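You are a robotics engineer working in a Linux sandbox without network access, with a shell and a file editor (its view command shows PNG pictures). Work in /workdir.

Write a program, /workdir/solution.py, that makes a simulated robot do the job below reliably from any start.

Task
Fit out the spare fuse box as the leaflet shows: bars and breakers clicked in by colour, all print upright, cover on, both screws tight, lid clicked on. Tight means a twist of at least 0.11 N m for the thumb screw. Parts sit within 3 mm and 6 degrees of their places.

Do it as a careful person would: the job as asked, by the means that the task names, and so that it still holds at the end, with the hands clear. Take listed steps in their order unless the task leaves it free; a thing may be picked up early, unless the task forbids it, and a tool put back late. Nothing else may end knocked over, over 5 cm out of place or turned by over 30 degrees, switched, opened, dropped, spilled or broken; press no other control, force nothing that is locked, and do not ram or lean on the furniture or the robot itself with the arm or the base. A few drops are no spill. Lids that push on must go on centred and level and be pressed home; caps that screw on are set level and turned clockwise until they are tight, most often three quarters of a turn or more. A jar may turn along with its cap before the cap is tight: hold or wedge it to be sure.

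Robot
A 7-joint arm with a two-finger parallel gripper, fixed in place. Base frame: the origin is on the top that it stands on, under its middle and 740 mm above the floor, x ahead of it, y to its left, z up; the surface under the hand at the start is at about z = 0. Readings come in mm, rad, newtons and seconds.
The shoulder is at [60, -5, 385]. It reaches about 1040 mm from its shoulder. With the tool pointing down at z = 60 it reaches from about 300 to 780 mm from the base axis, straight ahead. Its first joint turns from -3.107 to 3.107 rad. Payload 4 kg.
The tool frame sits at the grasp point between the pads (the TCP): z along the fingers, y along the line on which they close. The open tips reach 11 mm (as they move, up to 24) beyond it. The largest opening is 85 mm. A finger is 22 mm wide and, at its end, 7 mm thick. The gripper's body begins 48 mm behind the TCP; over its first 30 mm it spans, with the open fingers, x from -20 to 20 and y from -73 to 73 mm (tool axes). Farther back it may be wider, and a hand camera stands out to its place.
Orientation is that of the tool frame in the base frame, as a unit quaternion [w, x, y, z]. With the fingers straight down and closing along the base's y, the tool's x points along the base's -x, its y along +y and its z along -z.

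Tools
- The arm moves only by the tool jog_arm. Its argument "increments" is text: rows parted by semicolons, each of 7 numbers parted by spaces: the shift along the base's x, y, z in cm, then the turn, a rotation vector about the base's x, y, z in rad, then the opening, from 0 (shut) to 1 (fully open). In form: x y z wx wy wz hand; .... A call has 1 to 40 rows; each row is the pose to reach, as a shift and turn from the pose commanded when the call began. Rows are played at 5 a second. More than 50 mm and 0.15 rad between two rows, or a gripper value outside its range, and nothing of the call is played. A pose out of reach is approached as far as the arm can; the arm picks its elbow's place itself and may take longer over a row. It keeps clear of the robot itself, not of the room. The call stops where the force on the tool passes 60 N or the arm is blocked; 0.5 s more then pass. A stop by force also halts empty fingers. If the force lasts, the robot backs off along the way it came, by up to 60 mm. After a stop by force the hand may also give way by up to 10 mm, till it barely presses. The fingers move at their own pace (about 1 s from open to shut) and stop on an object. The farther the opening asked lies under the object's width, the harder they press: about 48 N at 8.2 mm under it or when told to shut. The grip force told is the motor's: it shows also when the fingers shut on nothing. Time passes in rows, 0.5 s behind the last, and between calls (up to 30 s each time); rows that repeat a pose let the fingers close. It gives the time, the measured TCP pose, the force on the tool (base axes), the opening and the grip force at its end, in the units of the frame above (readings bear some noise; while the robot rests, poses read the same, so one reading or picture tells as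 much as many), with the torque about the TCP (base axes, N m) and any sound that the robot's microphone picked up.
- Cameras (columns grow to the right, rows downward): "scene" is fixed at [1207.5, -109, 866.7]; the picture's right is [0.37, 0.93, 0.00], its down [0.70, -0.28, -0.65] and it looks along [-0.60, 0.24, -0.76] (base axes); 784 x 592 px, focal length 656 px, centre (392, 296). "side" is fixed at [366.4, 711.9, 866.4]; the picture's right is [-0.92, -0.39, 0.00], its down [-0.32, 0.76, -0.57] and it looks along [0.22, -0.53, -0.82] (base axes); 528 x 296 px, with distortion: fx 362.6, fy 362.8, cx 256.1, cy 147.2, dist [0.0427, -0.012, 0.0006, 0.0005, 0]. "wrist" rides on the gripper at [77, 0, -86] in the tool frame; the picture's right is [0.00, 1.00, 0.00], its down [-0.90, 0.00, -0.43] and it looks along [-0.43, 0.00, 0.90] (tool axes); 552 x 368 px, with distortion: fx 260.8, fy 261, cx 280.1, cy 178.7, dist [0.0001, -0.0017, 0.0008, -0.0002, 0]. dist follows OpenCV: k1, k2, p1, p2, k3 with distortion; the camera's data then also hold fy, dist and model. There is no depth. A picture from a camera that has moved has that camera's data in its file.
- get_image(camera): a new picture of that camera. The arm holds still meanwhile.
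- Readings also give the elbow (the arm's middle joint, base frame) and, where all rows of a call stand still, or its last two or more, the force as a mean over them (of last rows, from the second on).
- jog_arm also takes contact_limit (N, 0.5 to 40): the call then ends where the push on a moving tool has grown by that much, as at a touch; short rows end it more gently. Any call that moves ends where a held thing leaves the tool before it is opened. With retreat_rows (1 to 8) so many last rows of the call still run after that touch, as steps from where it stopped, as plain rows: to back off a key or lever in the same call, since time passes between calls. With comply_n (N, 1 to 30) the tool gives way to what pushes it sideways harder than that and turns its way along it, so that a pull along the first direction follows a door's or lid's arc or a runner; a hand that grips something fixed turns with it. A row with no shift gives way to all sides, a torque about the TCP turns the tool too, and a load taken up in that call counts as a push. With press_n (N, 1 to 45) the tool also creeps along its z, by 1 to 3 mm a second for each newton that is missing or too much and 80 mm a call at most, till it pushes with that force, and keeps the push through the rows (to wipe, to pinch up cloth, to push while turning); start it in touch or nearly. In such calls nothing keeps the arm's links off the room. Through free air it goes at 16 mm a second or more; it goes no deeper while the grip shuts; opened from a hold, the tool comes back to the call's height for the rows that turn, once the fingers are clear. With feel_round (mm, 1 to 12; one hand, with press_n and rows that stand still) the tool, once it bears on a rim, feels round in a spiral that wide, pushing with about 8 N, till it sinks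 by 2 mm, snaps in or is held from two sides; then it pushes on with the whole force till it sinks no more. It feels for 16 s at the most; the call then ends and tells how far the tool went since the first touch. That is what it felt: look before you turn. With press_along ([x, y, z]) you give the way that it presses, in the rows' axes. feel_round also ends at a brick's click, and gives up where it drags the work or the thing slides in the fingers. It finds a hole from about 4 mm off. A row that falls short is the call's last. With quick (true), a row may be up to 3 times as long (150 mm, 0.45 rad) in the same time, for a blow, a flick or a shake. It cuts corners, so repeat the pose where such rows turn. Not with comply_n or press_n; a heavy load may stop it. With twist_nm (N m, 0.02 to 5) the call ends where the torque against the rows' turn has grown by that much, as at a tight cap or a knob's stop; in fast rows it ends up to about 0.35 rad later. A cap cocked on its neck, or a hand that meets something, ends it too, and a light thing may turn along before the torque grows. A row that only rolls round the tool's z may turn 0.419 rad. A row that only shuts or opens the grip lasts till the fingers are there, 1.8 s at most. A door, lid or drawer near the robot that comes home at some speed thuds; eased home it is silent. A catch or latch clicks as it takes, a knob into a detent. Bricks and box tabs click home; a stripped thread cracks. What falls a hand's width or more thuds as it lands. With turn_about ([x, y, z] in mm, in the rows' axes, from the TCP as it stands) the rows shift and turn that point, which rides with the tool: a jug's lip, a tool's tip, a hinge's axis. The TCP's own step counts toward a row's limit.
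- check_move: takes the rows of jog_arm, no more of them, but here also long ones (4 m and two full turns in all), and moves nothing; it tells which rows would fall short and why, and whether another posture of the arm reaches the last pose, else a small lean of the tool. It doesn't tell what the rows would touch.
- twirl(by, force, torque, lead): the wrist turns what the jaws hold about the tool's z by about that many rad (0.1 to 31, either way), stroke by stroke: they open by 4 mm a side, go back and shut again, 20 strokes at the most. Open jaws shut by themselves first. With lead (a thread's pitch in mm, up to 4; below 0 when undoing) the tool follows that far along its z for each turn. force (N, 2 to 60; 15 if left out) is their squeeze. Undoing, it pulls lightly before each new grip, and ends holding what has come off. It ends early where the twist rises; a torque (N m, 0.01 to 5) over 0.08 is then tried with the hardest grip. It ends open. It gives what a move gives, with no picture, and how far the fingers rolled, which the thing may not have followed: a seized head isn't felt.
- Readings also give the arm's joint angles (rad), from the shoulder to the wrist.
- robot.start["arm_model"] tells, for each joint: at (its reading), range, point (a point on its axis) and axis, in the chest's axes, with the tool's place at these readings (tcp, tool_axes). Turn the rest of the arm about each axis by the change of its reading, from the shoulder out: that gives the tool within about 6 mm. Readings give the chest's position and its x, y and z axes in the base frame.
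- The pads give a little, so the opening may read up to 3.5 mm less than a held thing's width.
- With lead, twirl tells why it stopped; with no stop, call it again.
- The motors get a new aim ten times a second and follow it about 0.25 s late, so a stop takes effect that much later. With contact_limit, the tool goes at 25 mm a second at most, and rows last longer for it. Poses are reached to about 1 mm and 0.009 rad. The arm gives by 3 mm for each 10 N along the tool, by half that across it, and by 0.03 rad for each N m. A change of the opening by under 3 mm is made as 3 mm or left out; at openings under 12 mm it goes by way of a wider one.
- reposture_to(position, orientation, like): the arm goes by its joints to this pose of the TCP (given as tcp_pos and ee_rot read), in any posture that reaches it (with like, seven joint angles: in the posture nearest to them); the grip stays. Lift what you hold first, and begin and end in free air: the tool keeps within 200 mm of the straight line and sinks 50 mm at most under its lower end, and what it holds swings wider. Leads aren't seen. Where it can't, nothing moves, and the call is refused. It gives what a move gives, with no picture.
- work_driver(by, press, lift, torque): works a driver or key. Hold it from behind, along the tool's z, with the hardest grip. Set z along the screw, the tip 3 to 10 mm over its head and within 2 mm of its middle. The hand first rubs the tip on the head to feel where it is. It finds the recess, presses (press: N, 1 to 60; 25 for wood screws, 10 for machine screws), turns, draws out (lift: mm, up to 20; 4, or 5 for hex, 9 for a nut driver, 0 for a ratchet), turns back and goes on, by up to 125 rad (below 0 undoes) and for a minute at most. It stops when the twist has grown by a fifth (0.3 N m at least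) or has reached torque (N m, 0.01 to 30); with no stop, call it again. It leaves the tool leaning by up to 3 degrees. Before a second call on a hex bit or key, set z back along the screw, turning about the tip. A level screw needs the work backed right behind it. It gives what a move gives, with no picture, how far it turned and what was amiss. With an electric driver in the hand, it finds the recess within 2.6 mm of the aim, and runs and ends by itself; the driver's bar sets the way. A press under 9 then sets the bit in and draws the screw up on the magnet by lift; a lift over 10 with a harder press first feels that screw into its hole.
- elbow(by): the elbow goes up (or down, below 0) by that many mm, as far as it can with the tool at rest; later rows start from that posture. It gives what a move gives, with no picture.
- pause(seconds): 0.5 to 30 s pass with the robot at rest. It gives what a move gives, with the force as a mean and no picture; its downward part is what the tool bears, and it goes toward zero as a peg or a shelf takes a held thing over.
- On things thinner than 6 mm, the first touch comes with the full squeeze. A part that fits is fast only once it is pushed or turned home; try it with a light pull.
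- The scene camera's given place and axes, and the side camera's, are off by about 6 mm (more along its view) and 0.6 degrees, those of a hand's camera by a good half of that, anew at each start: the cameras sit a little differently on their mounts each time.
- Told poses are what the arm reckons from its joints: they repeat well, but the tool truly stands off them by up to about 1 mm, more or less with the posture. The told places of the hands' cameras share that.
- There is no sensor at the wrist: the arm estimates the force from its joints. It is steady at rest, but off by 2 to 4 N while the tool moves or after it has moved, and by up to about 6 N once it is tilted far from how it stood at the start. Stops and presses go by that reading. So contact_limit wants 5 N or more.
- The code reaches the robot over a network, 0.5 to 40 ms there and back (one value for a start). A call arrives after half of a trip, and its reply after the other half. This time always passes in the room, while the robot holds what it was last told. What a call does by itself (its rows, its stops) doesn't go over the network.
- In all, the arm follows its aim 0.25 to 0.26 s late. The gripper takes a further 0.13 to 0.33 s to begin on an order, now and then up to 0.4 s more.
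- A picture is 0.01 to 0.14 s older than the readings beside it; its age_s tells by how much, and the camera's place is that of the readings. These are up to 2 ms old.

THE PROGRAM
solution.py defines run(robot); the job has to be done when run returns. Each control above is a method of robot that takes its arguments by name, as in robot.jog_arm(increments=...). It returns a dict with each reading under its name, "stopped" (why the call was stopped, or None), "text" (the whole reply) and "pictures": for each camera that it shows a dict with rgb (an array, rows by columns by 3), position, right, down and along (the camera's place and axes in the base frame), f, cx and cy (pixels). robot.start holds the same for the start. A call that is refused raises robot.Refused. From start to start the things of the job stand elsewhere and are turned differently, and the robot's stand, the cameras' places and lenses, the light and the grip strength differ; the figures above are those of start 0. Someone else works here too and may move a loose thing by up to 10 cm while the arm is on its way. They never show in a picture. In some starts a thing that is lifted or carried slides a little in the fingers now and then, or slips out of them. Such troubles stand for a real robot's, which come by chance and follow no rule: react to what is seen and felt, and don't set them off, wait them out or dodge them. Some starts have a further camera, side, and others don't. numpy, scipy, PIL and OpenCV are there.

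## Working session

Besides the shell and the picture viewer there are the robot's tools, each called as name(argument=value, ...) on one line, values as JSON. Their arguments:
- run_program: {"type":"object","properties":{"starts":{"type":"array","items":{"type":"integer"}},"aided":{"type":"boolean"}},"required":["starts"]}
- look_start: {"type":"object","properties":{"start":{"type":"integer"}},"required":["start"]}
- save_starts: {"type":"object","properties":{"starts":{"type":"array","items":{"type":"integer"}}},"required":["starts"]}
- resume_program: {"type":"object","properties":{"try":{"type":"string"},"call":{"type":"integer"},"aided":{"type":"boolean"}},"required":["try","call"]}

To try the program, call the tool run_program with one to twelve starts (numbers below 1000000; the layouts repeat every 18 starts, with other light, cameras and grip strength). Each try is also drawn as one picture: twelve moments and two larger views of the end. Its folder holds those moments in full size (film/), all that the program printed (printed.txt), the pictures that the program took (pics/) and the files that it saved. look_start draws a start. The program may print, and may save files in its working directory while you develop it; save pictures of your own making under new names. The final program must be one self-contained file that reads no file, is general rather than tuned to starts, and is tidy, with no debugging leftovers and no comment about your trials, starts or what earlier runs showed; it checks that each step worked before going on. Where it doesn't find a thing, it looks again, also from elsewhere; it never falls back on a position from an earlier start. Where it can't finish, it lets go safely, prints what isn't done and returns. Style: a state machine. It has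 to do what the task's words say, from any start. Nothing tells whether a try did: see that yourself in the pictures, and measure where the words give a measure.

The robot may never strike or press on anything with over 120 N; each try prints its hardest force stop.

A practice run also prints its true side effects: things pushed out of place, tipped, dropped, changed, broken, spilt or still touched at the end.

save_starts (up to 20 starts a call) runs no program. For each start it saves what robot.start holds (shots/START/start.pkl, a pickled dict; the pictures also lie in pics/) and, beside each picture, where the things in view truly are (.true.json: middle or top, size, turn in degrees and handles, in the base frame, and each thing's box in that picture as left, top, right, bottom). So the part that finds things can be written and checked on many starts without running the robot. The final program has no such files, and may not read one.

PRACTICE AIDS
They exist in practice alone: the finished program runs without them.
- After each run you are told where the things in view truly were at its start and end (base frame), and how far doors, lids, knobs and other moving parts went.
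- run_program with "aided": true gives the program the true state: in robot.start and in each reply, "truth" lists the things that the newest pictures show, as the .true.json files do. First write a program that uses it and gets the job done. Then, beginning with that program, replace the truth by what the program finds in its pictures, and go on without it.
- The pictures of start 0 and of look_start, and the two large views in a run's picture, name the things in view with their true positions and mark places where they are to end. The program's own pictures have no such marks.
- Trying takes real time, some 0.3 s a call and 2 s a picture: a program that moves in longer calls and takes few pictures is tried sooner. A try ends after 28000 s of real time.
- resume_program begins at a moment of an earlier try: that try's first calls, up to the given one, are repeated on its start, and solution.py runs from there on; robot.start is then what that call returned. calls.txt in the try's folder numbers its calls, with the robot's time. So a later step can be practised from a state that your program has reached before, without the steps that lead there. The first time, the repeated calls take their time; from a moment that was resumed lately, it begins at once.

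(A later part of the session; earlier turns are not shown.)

```bash
cd /workdir; cat src/10_geom.py src/20_shapes.py src/25_parts.py
```

```text
import itertools
from collections import namedtuple
from functools import cached_property, lru_cache

import cv2
import numpy as np
from scipy.spatial.transform import Rotation

# ----------------------------------------------------------------------------
# Geometry. Lengths are in mm, angles in rad, poses are 4 x 4 matrices.
# ----------------------------------------------------------------------------

X, Y, Z = np.eye(3)
DEG = np.pi / 180


def pose(rot=None, pos=(0, 0, 0)):
    result = np.eye(4)
    if rot is not None:
        result[:3, :3] = rot
    result[:3, 3] = pos
    return result


def shift(x=0.0, y=0.0, z=0.0):
    return pose(None, (x, y, z))


def rotation(vector):
    return cv2.Rodrigues(np.asarray(vector, float))[0]


def rotation_vector(rot):
    return Rotation.from_matrix(rot).as_rotvec()


def turn(axis, angle):
    return pose(rotation(np.asarray(axis) * angle))


def inverse(frame):
    return pose(frame[:3, :3].T, -frame[:3, :3].T @ frame[:3, 3])


def apply(frame, points):
    return np.asarray(points) @ frame[:3, :3].T + frame[:3, 3]


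def unit(vectors):
    return vectors / np.maximum(np.linalg.norm(vectors, axis=-1, keepdims=True), 1e-9)


def yaw_of(frame):
    return np.arctan2(frame[1, 0], frame[0, 0])


def angle_between(a, b):
    return np.arccos(np.clip(np.dot(unit(a), unit(b)), -1, 1))


def gap(a, b):
    """Distance and angle from one pose to another."""
    cosine = (np.trace(a[:3, :3].T @ b[:3, :3]) - 1) / 2
    return np.linalg.norm(a[:3, 3] - b[:3, 3]), np.arccos(np.clip(cosine, -1, 1))


def swing(a, b):
    """The shortest rotation that takes direction a to direction b."""
    return rotation(unit(np.cross(a, b)) * angle_between(a, b))


def nudged(frame, step, about):
    """The pose shifted by step[:3] and turned by step[3:] about a point, in the outer axes."""
    rot = rotation(step[3:])
    return pose(rot, about - rot @ about + step[:3]) @ frame


def spread(low, high, step):
    """The middles of equal pieces, about one step long, between two values."""
    count = max(1, int(round((high - low) / step)))
    return low + (np.arange(count) + 0.5) * (high - low) / count


def span(low, high, step):
    """Values from low to high, both included, at most one step apart."""
    return np.linspace(low, high, int(np.ceil((high - low) / step - 1e-9)) + 1)


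def grid(*axes):
    return np.stack(np.meshgrid(*axes, indexing='ij'), -1).reshape(-1, len(axes))


def directions(count):
    """Unit vectors spread evenly over all sides."""
    z, angle = spread(-1, 1, 2 / count), np.arange(count) * np.pi * (3 - np.sqrt(5))
    return np.c_[np.sqrt(1 - z * z) * np.cos(angle), np.sqrt(1 - z * z) * np.sin(angle), z]


def evenly(weights, count):
    """So many indices, each drawn about as often as its weight says."""
    return np.searchsorted(np.cumsum(weights), spread(0, 1, 1 / count) * np.sum(weights))


def poses(rot, pos):
    """Many poses at once; the two arguments broadcast."""
    shape = np.broadcast_shapes(np.shape(rot)[:-2], np.shape(pos)[:-1])
    result = np.tile(np.eye(4), shape + (1, 1))
    result[..., :3, :3], result[..., :3, 3] = rot, pos
    return result


def rotations(vectors):
    return Rotation.from_rotvec(np.array(vectors, float)).as_matrix()


# ----------------------------------------------------------------------------
# Shapes of the things, as blocks and upright rods. Origin: middle of the underside.
# ----------------------------------------------------------------------------

(AIR, WHITE, BLACK, GREEN, RED, BLUE, YELLOW, PURPLE, BRASS, STEEL,
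 WOOD, SMOKE, MAT, TABLE, PAPER) = range(15)
PRINT = 0.5     # depth given to printed patches and holes, which are no obstacles
SKETCH = 48     # points of each kind in a shape's sketch
SIDES = directions(90)


class Shape:
    """blocks: (x0, x1, y0, y1, z0, z1, material); rods: (x, y, radius, z0, z1, material).

    Where two overlap, the later one shows.
    """

    def __init__(self, blocks, rods=(), step=3.0):
        blocks = np.array(blocks, float).reshape(-1, 7)
        self.rods = np.array(rods, float).reshape(-1, 6)
        self.material = np.r_[blocks[:, 6], self.rods[:, 5]].astype(int)
        swell = 1e-4 * np.arange(len(self.material))[:, None]
        self.low = np.sort(blocks[:, :6].reshape(-1, 3, 2))[..., 0] - swell[:len(blocks)]
        self.high = np.sort(blocks[:, :6].reshape(-1, 3, 2))[..., 1] + swell[:len(blocks)]
        self.rods[:, 3:5] += swell[len(blocks):] * [-1, 1]
        x, y, radius, z0, z1 = self.rods[:, :5].T
        low = np.r_[self.low, np.c_[x - radius, y - radius, z0]]
        high = np.r_[self.high, np.c_[x + radius, y + radius, z1]]
        self.pieces = np.stack([low, high], 1)
        self.hulls = self.pieces[(high - low).min(1) > PRINT + 0.1]
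        self.bounds = np.array([low.min(0), high.max(0)])
        self.middle = self.bounds.mean(0)
        self.radius = np.linalg.norm(self.bounds[1] - self.middle)
        self.corners = grid(*self.bounds.T)
        self.step = step
        self.sketches = {}
        self.edge_points, self.edge_ways = self._edges()

    def material_at(self, points):
        within = ((points[:, None] > self.low) & (points[:, None] < self.high)).all(-1)
        x, y, radius, z0, z1 = self.rods[:, :5].T
        round_ = np.hypot(points[:, :1] - x, points[:, 1:2] - y) < radius
        within = np.c_[within, round_ & (points[:, 2:] > z0) & (points[:, 2:] < z1)]
        last = within.shape[1] - 1 - within[:, ::-1].argmax(1)
        return np.where(within.any(1), self.material[last], AIR)

    def _edges(self):
        """Points on the creases and colour borders, with the direction of each."""
        points, ways, sides = [], [], []
        for low, high in zip(self.low, self.high):
            for axis in range(3):
                if high[axis] - low[axis] < 2.0:
                    continue
                values = [[a, b] for a, b in zip(low, high)]
                values[axis] = spread(low[axis], high[axis], self.step)
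                for point in grid(*values):
                    points.append(point)
                    ways.append(np.eye(3)[axis])
                    sides.append(np.eye(3)[axis - 1])
        for x, y, radius, z0, z1, _ in self.rods:
            for z, angle in grid([z0, z1], spread(0, 2 * np.pi, min(self.step / radius, 0.8))):
                points.append([x + radius * np.cos(angle), y + radius * np.sin(angle), z])
                ways.append([-np.sin(angle), np.cos(angle), 0])
                sides.append(Z)
        points, ways, sides = np.array(points), np.array(ways), np.array(sides)
        round_about = np.array([self.material_at(points + 0.2 * (a * sides + b * np.cross(ways, sides)))
                                for a, b in grid([-1, 1], [-1, 1])])
        filled = (round_about != AIR).sum(0)
        mixed = np.where(round_about == AIR, 99, round_about).min(0) != round_about.max(0)
        real = (filled % 2 == 1) | ((filled == 2) & mixed)
        return points[real], ways[real]

    def edges_from(self, eye):
        """The edge points together with the outlines that the rods show to an eye."""
        points, ways = [self.edge_points], [self.edge_ways]
        for x, y, radius, z0, z1, _ in self.rods:
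            distance = np.hypot(eye[0] - x, eye[1] - y)
            if z1 - z0 > 4 and distance > 1.5 * radius:
                angle = np.arctan2(eye[1] - y, eye[0] - x) + np.arccos(radius / distance) * np.array([-1, 1])
                angle, z = grid(angle, spread(z0, z1, self.step)).T
                points.append(np.c_[x + radius * np.cos(angle), y + radius * np.sin(angle), z])
                ways.append(np.tile(Z, (len(z), 1)))
        return np.concatenate(points), np.concatenate(ways)

    def aspect(self, eye, fineness):
        """The edges that an eye of this angular fineness sees.

        For each: point, direction, a step across it, the materials before and after, the change of normal.
        """
        points, ways = self.edges_from(eye)
        distance = np.linalg.norm(points - eye, axis=1)
        keep = np.linalg.norm(np.cross(ways, points - eye), axis=1) > 0.3 * distance
        keep &= (1 - self.cast(eye, points - eye)[0]) * distance < 0.5
        points, ways, distance = points[keep], ways[keep], distance[keep]
        aside = unit(np.cross(ways, points - eye)) * (fineness * distance)[:, None]
        (depth0, left, normal0), (depth1, right, normal1) = (self.cast(eye, points + s * aside - eye) for s in (-1, 1))
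        jump = np.abs(np.minimum(depth0, 9) - np.minimum(depth1, 9)) * distance > 6
        keep = (left != right) | (left != AIR) & (jump | ((normal0 * normal1).sum(1) < 0.5))
        return [field[keep] for field in (points, ways, aside, left, right, normal1 - normal0)]

    def sketch(self, index):
        """A few points on the faces and edges that show from one of SIDES: faces, materials, edges, directions."""
        if index not in self.sketches:
            eye = self.middle + SIDES[index] * (250 + self.radius)
            across = swing(Z, SIDES[index])[:, :2]
            rays = self.middle - eye + grid(*[spread(-1.2, 1.2, 0.04)] * 2) @ across.T * self.radius
            length, material, _ = self.cast(eye, rays)
            share = np.bincount(material)[material] ** -0.5 * (material != AIR)
            faces = evenly(share, SKETCH)
            points, ways, _, left, right, _ = self.aspect(eye, 0.004)
            edges = evenly(np.where(left != right, 1.0, 0.4), SKETCH)
            self.sketches[index] = (eye + rays[faces] * length[faces, None], material[faces], points[edges], ways[edges])
        return self.sketches[index]

    def cast(self, eye, rays):
        """Where rays from the eye first hit: length in rays (inf for a miss), material, normal."""
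        rays = np.where(np.abs(rays) < 1e-9, 1e-9, rays)
        eye = np.broadcast_to(eye, rays.shape)
        rows = np.arange(len(rays))
        a, b = (self.low - eye[:, None]) / rays[:, None], (self.high - eye[:, None]) / rays[:, None]
        enter, leave = np.minimum(a, b), np.maximum(a, b).min(-1)
        face = enter.argmax(-1)
        enter = enter.max(-1)
        if len(self.rods):
            offset = eye[:, None, :2] - self.rods[:, :2]
            square = (rays[:, :2] ** 2).sum(1)[:, None]
            half = (offset * rays[:, None, :2]).sum(-1) / square
            room = half ** 2 - ((offset ** 2).sum(-1) - self.rods[:, 2] ** 2) / square
            root = np.sqrt(np.maximum(room, 0))
            a, b = (self.rods[:, 3] - eye[:, 2:]) / rays[:, 2:], (self.rods[:, 4] - eye[:, 2:]) / rays[:, 2:]
            face = np.c_[face, np.where(np.minimum(a, b) > -half - root, 2, 3)]
            enter = np.c_[enter, np.maximum(np.minimum(a, b), -half - root)]
            leave = np.c_[leave, np.where(room > 0, np.minimum(np.maximum(a, b), root - half), -np.inf)]
        enter = np.where((enter < leave) & (enter > 0), enter, np.inf)
        first = enter.argmin(1)
        length, face = enter[rows, first], face[rows, first]
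        hit = np.isfinite(length)
        normal = -np.sign(rays) * (face[:, None] == np.arange(3))
        curved = hit & (face == 3)
        if curved.any():
            spot = eye[curved] + rays[curved] * length[curved, None]
            normal[curved, :2] = unit(spot[:, :2] - self.rods[first[curved] - len(self.low), :2])
        return length, np.where(hit, self.material[first], AIR), normal * hit[:, None]


def block(x, y, z, material):
    """A block from its three ranges; a single number stands for a range about zero."""
    return tuple(v for r in (x, y, z) for v in ((-r, r) if np.isscalar(r) else r)) + (material,)


def patch(x, y, z, material):
    return block(x, y, (z - PRINT, z), material)


def spot(x, y, radius, z, material):
    return x, y, radius, z - PRINT, z, material


def walls(outer, inner, z, material):
    """Four walls between two half sizes."""
    return ([block((s * inner[0], s * outer[0]), outer[1], z, material) for s in (-1, 1)]
            + [block(outer[0], (s * inner[1], s * outer[1]), z, material) for s in (-1, 1)])


STRIP = (GREEN, RED, BLUE, YELLOW, PURPLE)


def box_shape():
    blocks = [block(130, 85, (0, 3), STEEL), block(124, 74, (3, 7), WHITE)]
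    blocks += walls((124, 74), (117, 67), (7, 22), WHITE) + walls((119.5, 69.5), (117, 67), (22, 30), WHITE)
    blocks += [block(70, 17.5, (13.5, 14.5), STEEL)]
    blocks += [patch((x - 5, x + 5), 2.5, 14.5, BLACK) for x in range(-50, 51, 25)]
    blocks += [patch((18 * k - 26, 18 * k - 10), (-60.5, -43.5), 7, colour) for k, colour in enumerate(STRIP)]
    for s, colour in ((-1, BLUE), (1, GREEN)):
        blocks += [block((s * 63.5, s * 67.5), 12, (14.5, 26.5), WHITE),
                   block((s * 12, s * 68), (49, 61), (7, 21), WHITE),
                   block((s * 20, s * 60), (53.5, 56.5), (21, 26), colour),
                   patch((s * 72, s * 84), (49.2, 60.8), 7, colour)]
    rods = [rod for x in (-105, 105) for rod in
            ((x, 0, 6.5, 7, 45, WHITE), (x, 0, 6.5, 45, 59, BRASS), spot(x, 0, 3, 59, BLACK))]
    return Shape(blocks, rods, step=5)


def module_shape(half, colour):
    blocks = [block(half, 40, (6, 50), WHITE), block(half, 22.5, (50, 67), colour),
              patch(half - 1, (1, 21), 67, WHITE), block(half - 2, (-15, -7), (67, 75), BLACK)]
    blocks += [block(half, (s * 18, s * 40), (0, 6), WHITE) for s in (-1, 1)]
    return Shape(blocks)


def bar_shape(colour):
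    blocks = [block(28, 6.1, (6, 16.3), colour), block(26, 3.8, (16.3, 23), BRASS)]
    blocks += [block(28, (s * 2, s * 6.1), (0, 6), colour) for s in (-1, 1)]
    return Shape(blocks, [(x, 0, 2.5, 23, 23.7, STEEL) for x in spread(-26, 26, 8.7)], step=2.2)


def cover_shape():
    blocks = walls((124, 74), (121, 71), (0, 37), WHITE) + walls((124, 74), (64, 23.5), (37, 40), WHITE)
    blocks += walls((67, 27), (64, 23.5), (40, 52), WHITE)
    blocks += [patch((-56, -38), (-62, -55), 40, YELLOW), patch((-51, -43), (-55, -47), 40, YELLOW)]
    return Shape(blocks, [spot(x, 0, 3, 40, BLACK) for x in (-105, 105)], step=5)


def leaflet_shape():
    """The panel, with its foot edge along x and its print towards z."""
    blocks = [block(210, (0, 300), (-4, 0), PAPER), patch((46, 154), (14, 84), 0, STEEL)]
    blocks += [patch(200, (y - 2, y + 2), 0, STEEL) for y in (12, 100, 187, 274)]
    blocks += [patch((x - 2, x + 2), (y, 274), 0, STEEL) for x, y in ((-200, 12), (-100, 100), (0, 12), (100, 100), (200, 12))]
    return Shape(blocks, step=12)


class Kind:
    """What is known of one sort of thing.

    marks: (material, point) of the spots by which it is told at first sight.
    faces: where the pads may take it: the closing axis, and the ranges along it and the next two axes.
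    tumbles: (axis, quarter turns) to the other poses in which it stays on a level top.
    turns: how many equal looks it has in a turn about its own z (0: it is round).
    slant: how far the hand may lean against the thing's z when it is fitted.
    knob: where the shut fingers press it home, if it is of a sort that clicks.
    """

    def __init__(self, shape, marks, faces=(), tumbles=(), turns=1, slant=0.0, knob=None, upright=np.eye(4)):
        self.shape, self.marks, self.faces, self.knob = shape, marks, faces, knob
        self.tumbles, self.turns, self.slant = tumbles, turns, slant
        self.spins = poses(rotations(np.outer(np.arange(turns or 24) * 2 * np.pi / (turns or 24), Z)), np.zeros(3))
        self.rests = [upright]
        for axis, quarters in tumbles:
            rest = turn(axis, quarters * np.pi / 2)
            self.rests.append(shift(z=-apply(rest, shape.corners)[:, 2].min()) @ rest)

    def canonical(self, frame, up):
        """Of the poses that look the same, one that is like one of the rests when a direction is taken as up."""
        up = up @ frame[:3, :3]
        if self.turns == 0:
            return frame @ turn(Z, np.arctan2(-up[1], -up[0]))
        return frame @ max(self.spins, key=lambda spin: max(rest[2, :3] @ spin[:3, :3].T @ up for rest in self.rests))

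    def misfit(self, frame, goal):
        """The shift of the thing's middle from where a goal has it, and the angle by which it is turned from there."""
        angle = min(gap(frame @ spin, goal)[1] for spin in self.spins) if self.turns else angle_between(frame[:3, 2], goal[:3, 2])
        return apply(frame, self.shape.middle) - apply(goal, self.shape.middle), angle

    def levelled(self, frame):
        """The nearest pose in which the thing lies or stands squarely."""
        up = frame[2, :3]
        square = up * [1, 1, 0] if self.turns == 0 and abs(up[2]) < 0.7 else up * (np.abs(up) == np.abs(up).max())
        return nudged(frame, np.r_[0, 0, 0, rotation_vector(swing(frame[:3, :3] @ square, Z))], apply(frame, self.shape.middle))


def module_kind(half, colour):
    marks = [(BLACK, (0, -11, 71)), (WHITE, (0, 0, 35))] if colour == WHITE else [(colour, (0, -6, 60))]
    faces = [(1, (-22.5, 22.5), (50, 67), (-half, half)), (0, (-half, half), (-22, 22), (10, 62))]
    return Kind(module_shape(half, colour), marks, faces, [(Y, 1), (Y, -1), (X, 1), (X, -1)], knob=(0, 11, 67))


def bar_kind(colour):
    faces = [(0, (-28, 28), (-6, 6), (0, 16)), (1, (-6, 6), (0, 16), (-20, 20)), (2, (0, 23), (-20, 20), (-4, 4))]
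    return Kind(bar_shape(colour), [(colour, (0, 0, 9))], faces, [(X, 1), (X, 2)], turns=2, knob=(0, 0, 23))


BOARD = Shape([block(420, 155, (0, 10), MAT)], step=12)
LEAFLET = leaflet_shape()
BOX = Kind(box_shape(), [(BRASS, (x, 0, 56)) for x in (-105, 105)])
HOLDER = Kind(Shape([block(42, 16, (0, 16), WOOD)], [spot(x, 0, 2.5, 16, BLACK) for x in (-22, 22)]),
              [(WOOD, (0, 0, 16))], turns=2)
BARS = {colour: bar_kind(colour) for colour in (BLUE, GREEN)}
MAIN = module_kind(17.75, WHITE)
BREAKERS = {colour: module_kind(8.75, colour) for colour in STRIP}
COVER = Kind(cover_shape(), [(YELLOW, (-47, -56, 40)), (BLACK, (-105, 0, 40))],
             [(1, (-27, 27), (40, 52), (-67, 67))], slant=65 * DEG)
SCREW = Kind(Shape([], [(0, 0, 2, 0, 14, STEEL), (0, 0, 9.5, 14, 29, BLACK)], step=1.5), [(BLACK, (0, 0, 22))],
             [(1, (-9.6, 9.6), (14, 29), (-2, 2)), (2, (0, 29), (-4, 4), (-4, 4))],
             [(Y, 1), (Y, 2)], turns=0, slant=62 * DEG, upright=shift(z=-14))
LID = Kind(Shape([block(70.5, 30, (0, 20), SMOKE)], step=4), [(SMOKE, (0, 0, 20))],
           [(1, (-30, 30), (3, 20), (-70, 70))], turns=2, slant=25 * DEG, knob=(0, 0, 20))
```

```bash
cd /workdir; cat src/30_view.py src/35_search.py
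```

```text
# ----------------------------------------------------------------------------
# Pictures, and fitting shapes to them
# ----------------------------------------------------------------------------

MAT_RGB = np.array([76.0, 92.0, 85.0])
WHITE_RGB = np.array([1.0, 1.0, 0.93])
GLARE = 5.4     # log brightness from which a pixel's colour tells little
# Per material: the ends of its run of hues (red - green, blue - green, over brightness), which
# glare pales; the scatter about that run; the least and the greatest log brightness.
TONES = np.array([
    (0.00, 0.00, 0.00, 0.01, 99.0, -9.0, 9.0),          # AIR
    (-0.02, -0.04, 0.04, -0.13, 0.035, 4.0, 5.8),       # WHITE
    (-0.03, -0.01, 0.07, -0.11, 0.060, 0.0, 4.2),       # BLACK
    (-0.32, -0.33, -1.30, -0.93, 0.070, 3.2, 5.3),      # GREEN
    (0.40, -0.05, 1.40, -0.08, 0.060, 3.3, 5.3),        # RED
    (-0.08, 0.20, -0.58, 0.80, 0.085, 3.4, 5.3),        # BLUE
    (0.10, -0.40, 0.30, -0.87, 0.060, 3.8, 5.5),        # YELLOW
    (0.13, 0.16, 0.41, 0.65, 0.055, 3.5, 5.3),          # PURPLE
    (0.08, -0.35, 0.38, -0.72, 0.100, 3.7, 5.6),        # BRASS
    (-0.04, -0.03, 0.07, -0.24, 0.045, 4.1, 5.9),       # STEEL
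    (0.17, -0.23, 0.33, -0.39, 0.045, 3.5, 5.1),        # WOOD
    (-0.10, -0.05, 0.01, -0.04, 0.025, 4.2, 5.4),       # SMOKE
    (-0.19, -0.07, -0.14, -0.09, 0.025, 3.5, 4.7),      # MAT
    (0.02, -0.10, 0.11, -0.18, 0.025, 4.3, 5.6),        # TABLE
    (-0.02, -0.04, 0.07, -0.16, 0.040, 4.0, 5.6),       # PAPER
], np.float32)


def tone(rgb):
    red, green, blue = np.moveaxis(rgb, -1, 0)
    level = (red + green + blue) / 3 + 8
    return np.stack([(red - green) / level, (blue - green) / level, np.log(level)], -1)


def likeness(tones, material):
    """From 0 to 1, how well tones suit a material; anything suits AIR."""
    a0, b0, a1, b1, scatter, least, most = np.moveaxis(TONES[material], -1, 0)
    a, b, level = tones[..., 0] - a0, tones[..., 1] - b0, tones[..., 2]
    along = np.clip((a * (a1 - a0) + b * (b1 - b0)) / ((a1 - a0) ** 2 + (b1 - b0) ** 2), 0, 1)
    miss = ((a - along * (a1 - a0)) ** 2 + (b - along * (b1 - b0)) ** 2) / scatter ** 2
    miss += ((level - np.clip(level, least, most)) / 0.15) ** 2
    return 1 / (1 + (miss / 3) ** 2)


def teal(rgb):
    """Pixels that may be the mat, whatever the camera's colour cast."""
    a, b, level = np.moveaxis(tone(rgb), -1, 0)
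    return (a > -0.4) & (a < -0.05) & (np.abs(b + 0.06) < 0.18) & (level > 3.6) & (level < 5.2)


def colour_gain(pictures):
    """The gain per channel that brings the teal mat to its usual colour."""
    pixels = np.concatenate([cv2.blur(p['rgb'], (5, 5))[::3, ::3].reshape(-1, 3) for p in pictures]).astype(np.float32)
    mat = pixels[teal(pixels)]
    if len(mat) < 50:
        return np.ones(3)
    return MAT_RGB / np.median(mat[mat[:, 1] >= np.percentile(mat[:, 1], 30)], 0)


def sample(image, pixels):
    flat = pixels.reshape(-1, 2).astype(np.float32)
    width = 1024
    padded = np.zeros((-(-len(flat) // width) * width or width, 2), np.float32)
    padded[:len(flat)] = flat
    values = cv2.remap(image, padded.reshape(-1, width, 2), None, cv2.INTER_LINEAR, borderMode=cv2.BORDER_REPLICATE)
    return values.reshape(-1, *image.shape[2:])[:len(flat)].reshape(*pixels.shape[:-1], *image.shape[2:])


class View:
    """A picture with its camera. mount corrects the told place of the camera."""

    def __init__(self, picture, gain, mount=np.eye(4)):
        self.picture = picture
        self.told = pose(np.array([picture['right'], picture['down'], picture['along']]).T, picture['position'])
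        self.told[:3, :3] = Rotation.from_matrix(self.told[:3, :3]).as_matrix()
        self.frame = self.told @ mount
        self.focal = np.array([picture['f'], picture.get('fy', picture['f'])])
        self.centre = np.array([picture['cx'], picture['cy']])
        self.lens = np.array(picture.get('dist', np.zeros(5)), float)
        brightest = 250 * (gain / WHITE_RGB).min() * WHITE_RGB
        self.rgb = cv2.GaussianBlur(np.minimum(picture['rgb'] * gain, brightest).astype(np.float32), (0, 0), 0.6)
        self.clear = np.zeros(self.rgb.shape[:2], np.float32)     # 1 where the hand hides nothing
        self.clear[3:-3, 3:-3] = 1
        self.maps = {}

    @property
    def eye(self):
        return self.frame[:3, 3]

    def project(self, points):
        return self.pixels_of((points - self.eye) @ self.frame[:3, :3])

    def pixels_of(self, local):
        """Pixels of points given in the camera's axes; those far out of sight go outside."""
        flat = np.clip(local[..., :2] / np.maximum(local[..., 2:], 1e-3), -1.5, 1.5)
        x, y = flat[..., :1], flat[..., 1:]
        k1, k2, p1, p2, k3 = self.lens
        r2 = x * x + y * y
        bent = flat * (1 + r2 * (k1 + r2 * (k2 + r2 * k3)) + 2 * (p1 * y + p2 * x)) + r2 * [p2, p1]
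        return bent * self.focal + self.centre

    def rays(self, pixels):
        matrix = np.array([[self.focal[0], 0, self.centre[0]], [0, self.focal[1], self.centre[1]], [0, 0, 1]])
        flat = cv2.undistortPoints(np.asarray(pixels, float).reshape(-1, 1, 2), matrix, self.lens)[:, 0]
        return unit(np.c_[flat, np.ones(len(flat))]) @ self.frame[:3, :3].T

    def sees(self, points):
        return sample(self.clear, self.project(points)) > 0.99

    @cached_property
    def tones(self):
        return tone(cv2.GaussianBlur(self.rgb, (0, 0), 0.8))

    def likeness(self, material):
        if material not in self.maps:
            self.maps[material] = likeness(self.tones, material)
        return self.maps[material]

    @cached_property
    def grain(self):
        """The picture's edges, thinned, as vectors at twice the angle of their gradient."""
        logs = np.log(cv2.GaussianBlur(self.rgb, (0, 0), 0.5) + 20)
        logs = 2 * logs - logs.mean(-1, keepdims=True)
        dx, dy = (cv2.Sobel(logs, cv2.CV_32F, k, 1 - k) / 8 for k in (1, 0))
        double = np.dstack([(dx * dx - dy * dy).mean(-1), (2 * dx * dy).mean(-1)])
        power = np.linalg.norm(double, axis=-1)
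        angle = np.arctan2(double[..., 1], double[..., 0]) / 2
        way = np.dstack([np.cos(angle), np.sin(angle)])
        pixels = np.indices(power.shape)[::-1].transpose(1, 2, 0)
        ridge = (power >= sample(power, pixels + way)) & (power > sample(power, pixels - way))
        return double * (ridge * self.clear / (power + 0.025 ** 2))[..., None]

    def blurred_grain(self, width):
        if ('grain', width) not in self.maps:
            self.maps['grain', width] = np.clip(cv2.GaussianBlur(self.grain, (0, 0), width) * 2.5 * width, -1, 1)
        return self.maps['grain', width]


def hidden(eye, points, others):
    """Which points lie behind one of the other things, given as (shape, pose)."""
    result = np.zeros(len(points), bool)
    rays = points - eye
    for shape, frame in others:
        to_middle = apply(frame, shape.middle) - eye
        reach = np.clip(rays @ to_middle / (rays ** 2).sum(1), 0, 1)
        near = ~result & (np.linalg.norm(rays * reach[:, None] - to_middle, axis=1) < shape.radius)
        if near.any():
            length = shape.cast(apply(inverse(frame), eye), rays[near] @ frame[:3, :3])[0]
            result[near] = (1 - length) * np.linalg.norm(rays[near], axis=1) > 2.0
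    return result


class Outline:
    """The edges of a shape that a view should show, and what the picture holds across each."""

    def __init__(self, shape, frame, view, others, reach):
        self.view = view
        eye = apply(inverse(frame), view.eye)
        points, ways, aside, left, right, fold = shape.aspect(eye, 1.2 / view.focal[0])
        keep = view.sees(apply(frame, points))
        keep[keep] = ~hidden(view.eye, apply(frame, points[keep]), others)
        self.points, self.left, self.right = points[keep], left[keep], right[keep]
        self.rise = fold[keep] @ frame[2, :3]
        self.worth = np.where(self.left != self.right, 1.0, 0.5)
        placed = apply(frame, self.points)
        self.pixels = view.project(placed)
        along = unit(view.project(placed + ways[keep] @ frame[:3, :3].T * 0.5) - self.pixels)
        self.across = along[:, ::-1] * [1, -1]
        towards = view.project(placed + aside[keep] @ frame[:3, :3].T) - self.pixels
        self.across *= np.sign((self.across * towards).sum(1))[:, None]
        self._scan(along, reach)

    def _scan(self, along, reach):
        """The three best steps in the picture across each point: offsets and strengths."""
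        offsets = np.arange(-reach - 2, reach + 2.1, 0.5)
        line = self.pixels[:, None] + offsets[:, None] * self.across[:, None]
        rgb = sum(sample(self.view.rgb, line + s * along[:, None]) for s in (-1, 0, 1)) / 3
        tones = tone(rgb)
        change = (rgb[:, 5:-3] - rgb[:, 3:-5]) / (rgb[:, 4:-4].mean(-1, keepdims=True) + 20)
        grey = change.mean(-1)
        slope = np.sqrt(grey ** 2 + 4 * ((change - grey[..., None]) ** 2).mean(-1))
        steep = np.linalg.norm(rgb[:, 5:-3] - rgb[:, 3:-5], axis=-1)
        steep = np.sqrt(steep * slope)
        left, right = self.left[:, None], self.right[:, None]
        least = np.where(tones[..., 2] > GLARE, 0.6, 0.1)
        on_left, on_right = (least + (1 - least) * likeness(tones, side) for side in (left, right))
        suits = np.maximum(on_left[:, :-8], on_left[:, 1:-7]) * np.maximum(on_right[:, 8:], on_right[:, 7:-1])
        strength = slope ** 2 / (slope ** 2 + 0.035 ** 2) * suits
        strength *= np.where((left == right) & (grey * self.rise[:, None] < -0.005), 0.3, 1)
        strength *= sample(self.view.clear, line[:, 4:-4]) > 0.99
        peak = (steep[:, 1:-1] >= steep[:, :-2]) & (steep[:, 1:-1] > steep[:, 2:])
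        strength = strength[:, 1:-1] * peak
        best = np.argsort(-strength, axis=1)[:, :3]
        before, at, after = (np.take_along_axis(steep, best + k, 1) for k in range(3))
        fine = np.clip(0.5 * (before - after) / np.minimum(before - 2 * at + after, -1e-6), -0.5, 0.5)
        self.offsets = offsets[5 + best] + 0.5 * fine
        self.strengths = np.take_along_axis(strength, best, 1)

    def misses(self, frame, width, camera=None):
        """For a pose of the shape: each point's distance to its edge in pixels, and its weight."""
        camera = self.view.frame if camera is None else camera
        pixels = self.view.pixels_of(apply(inverse(camera) @ frame, self.points))
        miss = self.offsets - ((pixels - self.pixels) * self.across).sum(1)[:, None]
        weight = self.strengths * np.exp(-0.5 * (miss / width) ** 2)
        total = weight.sum(1)
        return (miss * weight).sum(1) / (total + 1e-9), self.worth * np.minimum(total, 1)

    def slopes(self, frame, about, camera=None):
        """How the points move across their edges for a small shift and turn of the shape."""
        camera = self.view.frame if camera is None else camera
        placed = apply(frame, self.points)
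        local = apply(inverse(camera), placed)
        pull = self.across * self.view.focal / local[:, 2:]
        pull = np.c_[pull, -(pull * local[:, :2]).sum(1) / local[:, 2]] @ camera[:3, :3].T
        return np.c_[pull, np.cross(placed - about, pull)]


Fit = namedtuple('Fit', 'pose score count')


def fit(shape, frame, views, others=(), slack=(20, 20, 20, 0.3, 0.3, 0.3), reaches=(8, 4, 2), axes=np.eye(3)):
    """Moves a shape till its edges lie on those in the views.

    slack: how far it may well be from the pose given, as shifts and turns in those axes.
    """
    both = np.kron(np.eye(2), axes)
    start, stiffness = frame, both / np.square(slack) @ both.T
    outlines = []
    for reach in reaches:
        outlines = [Outline(shape, frame, view, others, reach + 1) for view in views]
        for width in np.array([0.7, 0.55, 0.45, 0.35, 0.35]) * reach:
            about = apply(frame, shape.middle)
            gone = np.r_[about - apply(start, shape.middle), rotation_vector(frame[:3, :3] @ start[:3, :3].T)]
            matrix, vector = stiffness, -stiffness @ gone
            for outline in outlines:
                miss, weight = outline.misses(frame, width)
                slopes = outline.slopes(frame, about)
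                weighted = slopes.T * (weight / (4 * width ** 2))
                matrix, vector = matrix + weighted @ slopes, vector + weighted @ miss
            frame = nudged(frame, 1.3 * np.linalg.solve(matrix, vector), about)
    count = sum(outline.worth.sum() for outline in outlines)
    return Fit(frame, sum(outline.misses(frame, 0.9)[1].sum() for outline in outlines) / (count + 1e-9), count)


def calibrate(shape, frame, views, mount, reaches=(10, 6, 4, 2, 2)):
    """Finds the hand camera's true mount together with the pose of a level thing seen from several sides."""
    stiffness = 1 / np.square([50, 50, 0.1, 0.001, 0.001, 1, 5, 5, 8, 0.01, 0.01, 0.01])
    start = frame
    for reach in reaches:
        for view in views:
            view.frame = view.told @ mount
        outlines = [Outline(shape, frame, view, (), reach + 1) for view in views]
        for width in np.array([0.7, 0.55, 0.45, 0.35, 0.35]) * reach:
            about = apply(frame, shape.middle)
            gone = np.r_[about - apply(start, shape.middle), rotation_vector(frame[:3, :3] @ start[:3, :3].T),
                         mount[:3, 3], rotation_vector(mount[:3, :3])]
            matrix, vector = np.diag(stiffness), -stiffness * gone
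            for outline in outlines:
                camera = outline.view.told @ mount
                miss, weight = outline.misses(frame, width, camera)
                slopes = np.c_[outline.slopes(frame, about, camera),
                               -outline.slopes(frame, camera[:3, 3], camera) @ np.kron(np.eye(2), camera[:3, :3])]
                weighted = slopes.T * (weight / (4 * width ** 2))
                matrix, vector = matrix + weighted @ slopes, vector + weighted @ miss
            step = 1.3 * np.linalg.solve(matrix, vector)
            frame, mount = nudged(frame, step[:6], about), mount @ pose(rotation(step[9:]), step[6:9])
    for view in views:
        view.frame = view.told @ mount
    return mount, frame


# ----------------------------------------------------------------------------
# Searching pictures for a shape
# ----------------------------------------------------------------------------

RANDOM = np.random.default_rng(0)
FREE = np.array([1, 1, 0.7, 0.7, 0.7, 1])
LEVEL = np.array([1, 1, 0.1, 0.01, 0.01, 1])


def resemblance(shape, frames, views, blur, stride=1):
    """For many poses, from about 0 to 1: how like the shape's sketch the views look there."""
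    total, seen = np.zeros(len(frames)), np.zeros(len(frames))
    middles = frames[:, :3, :3] @ shape.middle + frames[:, :3, 3]
    materials = np.unique(shape.material)
    for view in views:
        height, width = view.clear.shape
        local = (middles - view.eye) @ view.frame[:3, :3]
        margin = shape.radius * view.focal[0] / np.maximum(local[:, 2:], 1)
        pixels = view.pixels_of(local)
        inside = np.flatnonzero(((pixels > -margin / 2) & (pixels < [width, height] + margin / 2)).all(1) & (local[:, 2] > 40))
        if not len(inside):
            continue
        grain = view.blurred_grain(float(np.clip(np.round(blur * view.focal[0] / np.median(local[inside, 2])), 1, 6)))
        maps = np.stack([(2 * view.likeness(m) - 1) * view.clear for m in materials])
        for chunk in np.array_split(inside, -(-len(inside) // 4000)):
            placed = (inverse(view.frame) @ frames[chunk]).astype(np.float32)
            sides, which = np.unique(((-local[chunk, None] @ placed[:, :3, :3])[:, 0] @ SIDES.T).argmax(1), return_inverse=True)
            faces, material, edges, ways = (np.array(field)[:, ::stride] for field in zip(*map(shape.sketch, sides)))
            points = np.concatenate([faces, edges, edges + ways], 1).astype(np.float32)[which]
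            points = points @ placed[:, :3, :3].transpose(0, 2, 1) + placed[:, None, :3, 3]
            on_faces, on_edges, ahead = np.split(points[..., :2] / np.maximum(points[..., 2:], 1), 3, axis=1)
            along = ahead - on_edges
            along = (along[..., 0] + 1j * along[..., 1]) ** 2
            (fx, fy), (ex, ey) = (np.clip(np.moveaxis(p * view.focal + view.centre + 0.5, -1, 0), 0,
                                          [[[width - 1]], [[height - 1]]]).astype(int) for p in (on_faces, on_edges))
            colour = maps[np.searchsorted(materials, material)[which], fy, fx].mean(1)
            found = grain[ey, ex]
            edge = -((found[..., 0] * along.real + found[..., 1] * along.imag) / (np.abs(along) + 1e-12)).mean(1)
            total[chunk] += 0.4 * colour + 0.9 * edge
            seen[chunk] += view.clear[fy, fx].mean(1)
    return total / (seen + 0.5)


def distinct(shape, frames, scores, count, apart):
    """The best poses, leaving out those whose corners lie near a better one's."""
    order = np.argsort(-scores)[:100 * count]
    corners = frames[order, :3, :3] @ shape.corners.T + frames[order, :3, 3:]
    chosen, left = [], np.arange(len(order))
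    while len(left) and len(chosen) < count:
        chosen.append(order[left[0]])
        left = left[np.abs(corners[left] - corners[left[0]]).max((1, 2)) > apart]
    return np.array(chosen, int)


def climb(shape, frames, views, freedom, blurs=(4, 4, 3, 3, 2, 2, 1.5, 1.5), axes=np.eye(3)):
    """Improves poses by random steps. freedom: 0 to 1 for each shift and turn in those axes."""
    tries = 24
    for blur in blurs:
        steps = RANDOM.normal(size=(len(frames), tries, 6)) * freedom * blur * 0.6
        steps = (steps * (RANDOM.random(steps.shape) < 0.6)) @ np.kron(np.eye(2), axes.T)
        steps[:, 0] = 0
        rot = rotations(steps[..., 3:].reshape(-1, 3) * 1.6 / shape.radius).reshape(-1, tries, 3, 3) @ frames[:, None, :3, :3]
        middles = frames[:, :3, :3] @ shape.middle + frames[:, :3, 3]
        trials = poses(rot, middles[:, None] + steps[..., :3] - rot @ shape.middle)
        scores = resemblance(shape, trials.reshape(-1, 4, 4), views, blur).reshape(-1, tries)
        frames, scores = trials[np.arange(len(frames)), scores.argmax(1)], scores.max(1)
    return frames, scores


def rated(shape, result, views):
    """A fit with its score made up of the edges that were met and the overall resemblance."""
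    edges = result.score * result.count / (result.count + 25)
    return result._replace(score=(edges + resemblance(shape, result.pose[None], views, 1.5)[0]) / 2)


def sunk(shape, frames, others):
    """Which poses would have a thing well inside the table or the board."""
    ground = joined([boxes_of(TABLE_SLAB)] + [boxes_of(BOARD.hulls, frame) for other, frame in others if other is BOARD])
    return clearance(boxes_of(shape.hulls), frames, ground, 0.0) < -7


def best_fit(shape, guesses, views, others, freedom):
    """The pose that suits the views best, starting from many rough guesses."""
    guesses = guesses[np.argsort(-resemblance(shape, guesses, views, 4, 3))[:2500]]
    scores = resemblance(shape, guesses, views, 4) - sunk(shape, guesses, others)
    frames, scores = climb(shape, guesses[distinct(shape, guesses, scores, 40, 8)], views, freedom)
    scores = scores - sunk(shape, frames, others)
    results = []
    for index in distinct(shape, frames, scores, 4, 4):
        if scores[index] > scores.max() - 0.12:
            result = fit(shape, frames[index], views, others, freedom * [8, 8, 8, 0.2, 0.2, 0.2], (4, 2))
            results.append(rated(shape, result, views))
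    return max(results, key=lambda result: result.score)


def key_map(view, material, others):
    """Where a view shows a material that the known things don't account for: pale ones broadly, others in spots."""
    pale = material in (WHITE, SMOKE)
    known = [apply(frame, grid(*piece.T)) for shape, frame in others for piece, own in zip(shape.pieces, shape.material)
             if own in (material, PAPER) or pale and own != MAT]
    image = view.likeness(material) * (1 - silhouette(view, np.reshape(known, (-1, 8, 3)), 1)) * view.clear
    scale = view.focal[0] / max(view.eye[2] - 40, 80)
    if pale:
        return cv2.blur(image * (1 - 0.6 * view.likeness(TABLE)), (int(40 * scale),) * 2)
    image = cv2.blur(image, (max(2, int(3 * scale)),) * 2)
    image = cv2.morphologyEx(image, cv2.MORPH_TOPHAT, np.ones((int(45 * scale),) * 2, np.uint8))
    return cv2.dilate(image, np.ones((int(4 * scale) * 2 + 1,) * 2, np.uint8))


def seeds(points, maps, views, count):
    """Those of the points that stand out most in the views' maps."""
    total, seen = np.zeros(len(points)), np.zeros(len(points))
    for view, image in zip(views, maps):
        clear, value = sample(np.dstack([view.clear, image]), view.project(points)).T
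        total, seen = total + clear * value, seen + clear
    share = total / (seen + 0.3)
    order = np.argsort(-share)[:count]
    return points[order[share[order] > 0.2]]


def tops(places, others):
    """The height of the table, or of what stands on it, at each place."""
    heights = np.zeros(len(places))
    for shape, frame in others:
        near = np.flatnonzero(np.linalg.norm(places - apply(frame, shape.middle)[:2], axis=1) < shape.radius)
        if len(near):
            eyes = apply(inverse(frame), np.c_[places[near], np.full(len(near), 500.0)])
            heights[near] = np.maximum(heights[near], 500 - shape.cast(eyes, np.tile(-frame[2, :3], (len(near), 1)))[0])
    return heights


def settled(kind, frame, others):
    """The nearest pose in which a thing rests squarely; on the top under it, if it is about as high as that."""
    frame = kind.levelled(frame)
    up = kind.canonical(frame, Z)[2, :3]
    rest = max(kind.rests, key=lambda rest: rest[2, :3] @ up)
    rise = tops(apply(frame, kind.shape.middle)[None, :2], others)[0] + rest[2, 3] - frame[2, 3]
    return shift(z=rise) @ frame if abs(rise) < 7 else frame


def search(kind, views, others, places, anyhow=False):
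    """The best fit of a thing that rests near one of the places, or lies there anyhow; None if nothing shows."""
    guesses, ground = [], tops(places, others)
    for material, mark in kind.marks:
        maps = [key_map(view, material, others) for view in views]
        if anyhow:
            near = seeds(np.array([(x, y, z) for z in range(8, 110, 6) for x, y in places]), maps, views, 600)
            if len(near):
                rot = Rotation.random(50000, random_state=RANDOM).as_matrix()
                guesses.append(poses(rot, near[RANDOM.integers(len(near), size=len(rot))] - rot @ mark))
            continue
        for rest in kind.rests:
            points = np.c_[places, ground + apply(rest, mark)[2]][ground < 30]
            near = seeds(points, maps, views, 600 if material in (BLACK, WHITE, SMOKE) else 250)
            whole = 2 * np.pi / (1 if abs(rest[2, 2]) < 0.5 else kind.turns or 50)
            rot = rotations(np.outer(spread(0, whole, min(0.3, 9 / kind.shape.radius)), Z)) @ rest[:3, :3]
            guesses.append(poses(rot, near[:, None] - rot @ mark).reshape(-1, 4, 4))
    if not sum(map(len, guesses)):
        return None
    return best_fit(kind.shape, np.concatenate(guesses), views, others, FREE if anyhow or len(kind.rests) > 1 else LEVEL)


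def find_board(pictures):
    """The rough pose of the teal board, with its y towards the robot, or None."""
    step, xs, ys = 10.0, np.arange(-200, 1400, 10.0), np.arange(-1000, 1000, 10.0)
    points = grid(xs, ys, [10])
    votes, seen = np.zeros(len(points)), np.zeros(len(points))
    for picture in pictures:
        view = View(picture, np.ones(3))
        inside = view.sees(points)
        if inside.sum() > 500:
            tones = tone(sample(cv2.blur(view.rgb, (3, 3)), view.project(points)))
            table = np.median(tones[inside & (tones[:, 2] >= np.percentile(tones[inside, 2], 85))], 0)
            a, b, level = (tones - table).T
            votes += inside * ((a < -0.11) & (a > -0.4) & (np.abs(b - 0.04) < 0.12) & (level < -0.2) & (level > -1.7))
            seen += inside
    image = (votes / np.maximum(seen, 1)).reshape(len(xs), len(ys)).astype(np.float32)
    offsets = grid(*[np.arange(-52, 53) * step] * 2, [0])
    best = (0.2, None)
    for yaw in spread(0, np.pi, 1.5 * DEG):
        beyond = (np.abs(offsets @ rotation(Z * yaw)) - BOARD.bounds[1])[:, :2].max(1).reshape(105, 105)
        inner, rim = (beyond < 0) * (1.0 + 2 * (beyond > -30)), (beyond >= 0) & (beyond < 40)
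        scores = cv2.filter2D(image, -1, inner / inner.sum() - rim / rim.sum(), borderType=cv2.BORDER_CONSTANT)
        if scores.max() > best[0]:
            best = (scores.max(), shift(*points[scores.argmax(), :2]) @ turn(Z, yaw))
    board = best[1]
    return board if board is None or board[:2, 1] @ board[:2, 3] < 0 else board @ turn(Z, np.pi)


def find_leaflet(views, board):
    """The fit of the leaflet's panel, which faces the board from the robot's side."""
    x, y, yaw = grid(span(-250, 250, 10), span(140, 300, 10), span(-0.4, 0.4, 0.04)).T
    guesses = board @ poses(rotations(np.outer(yaw, Z)), np.c_[x, y, 0 * x + 4]) @ turn(X, 60 * DEG)
    scores = resemblance(LEAFLET, guesses, views, 7)
    frames, scores = climb(LEAFLET, guesses[distinct(LEAFLET, guesses, scores, 20, 20)], views, LEVEL, (7, 7, 5, 5, 4, 3, 3, 2))
    return Fit(frames[scores.argmax()], scores.max(), 0)
```

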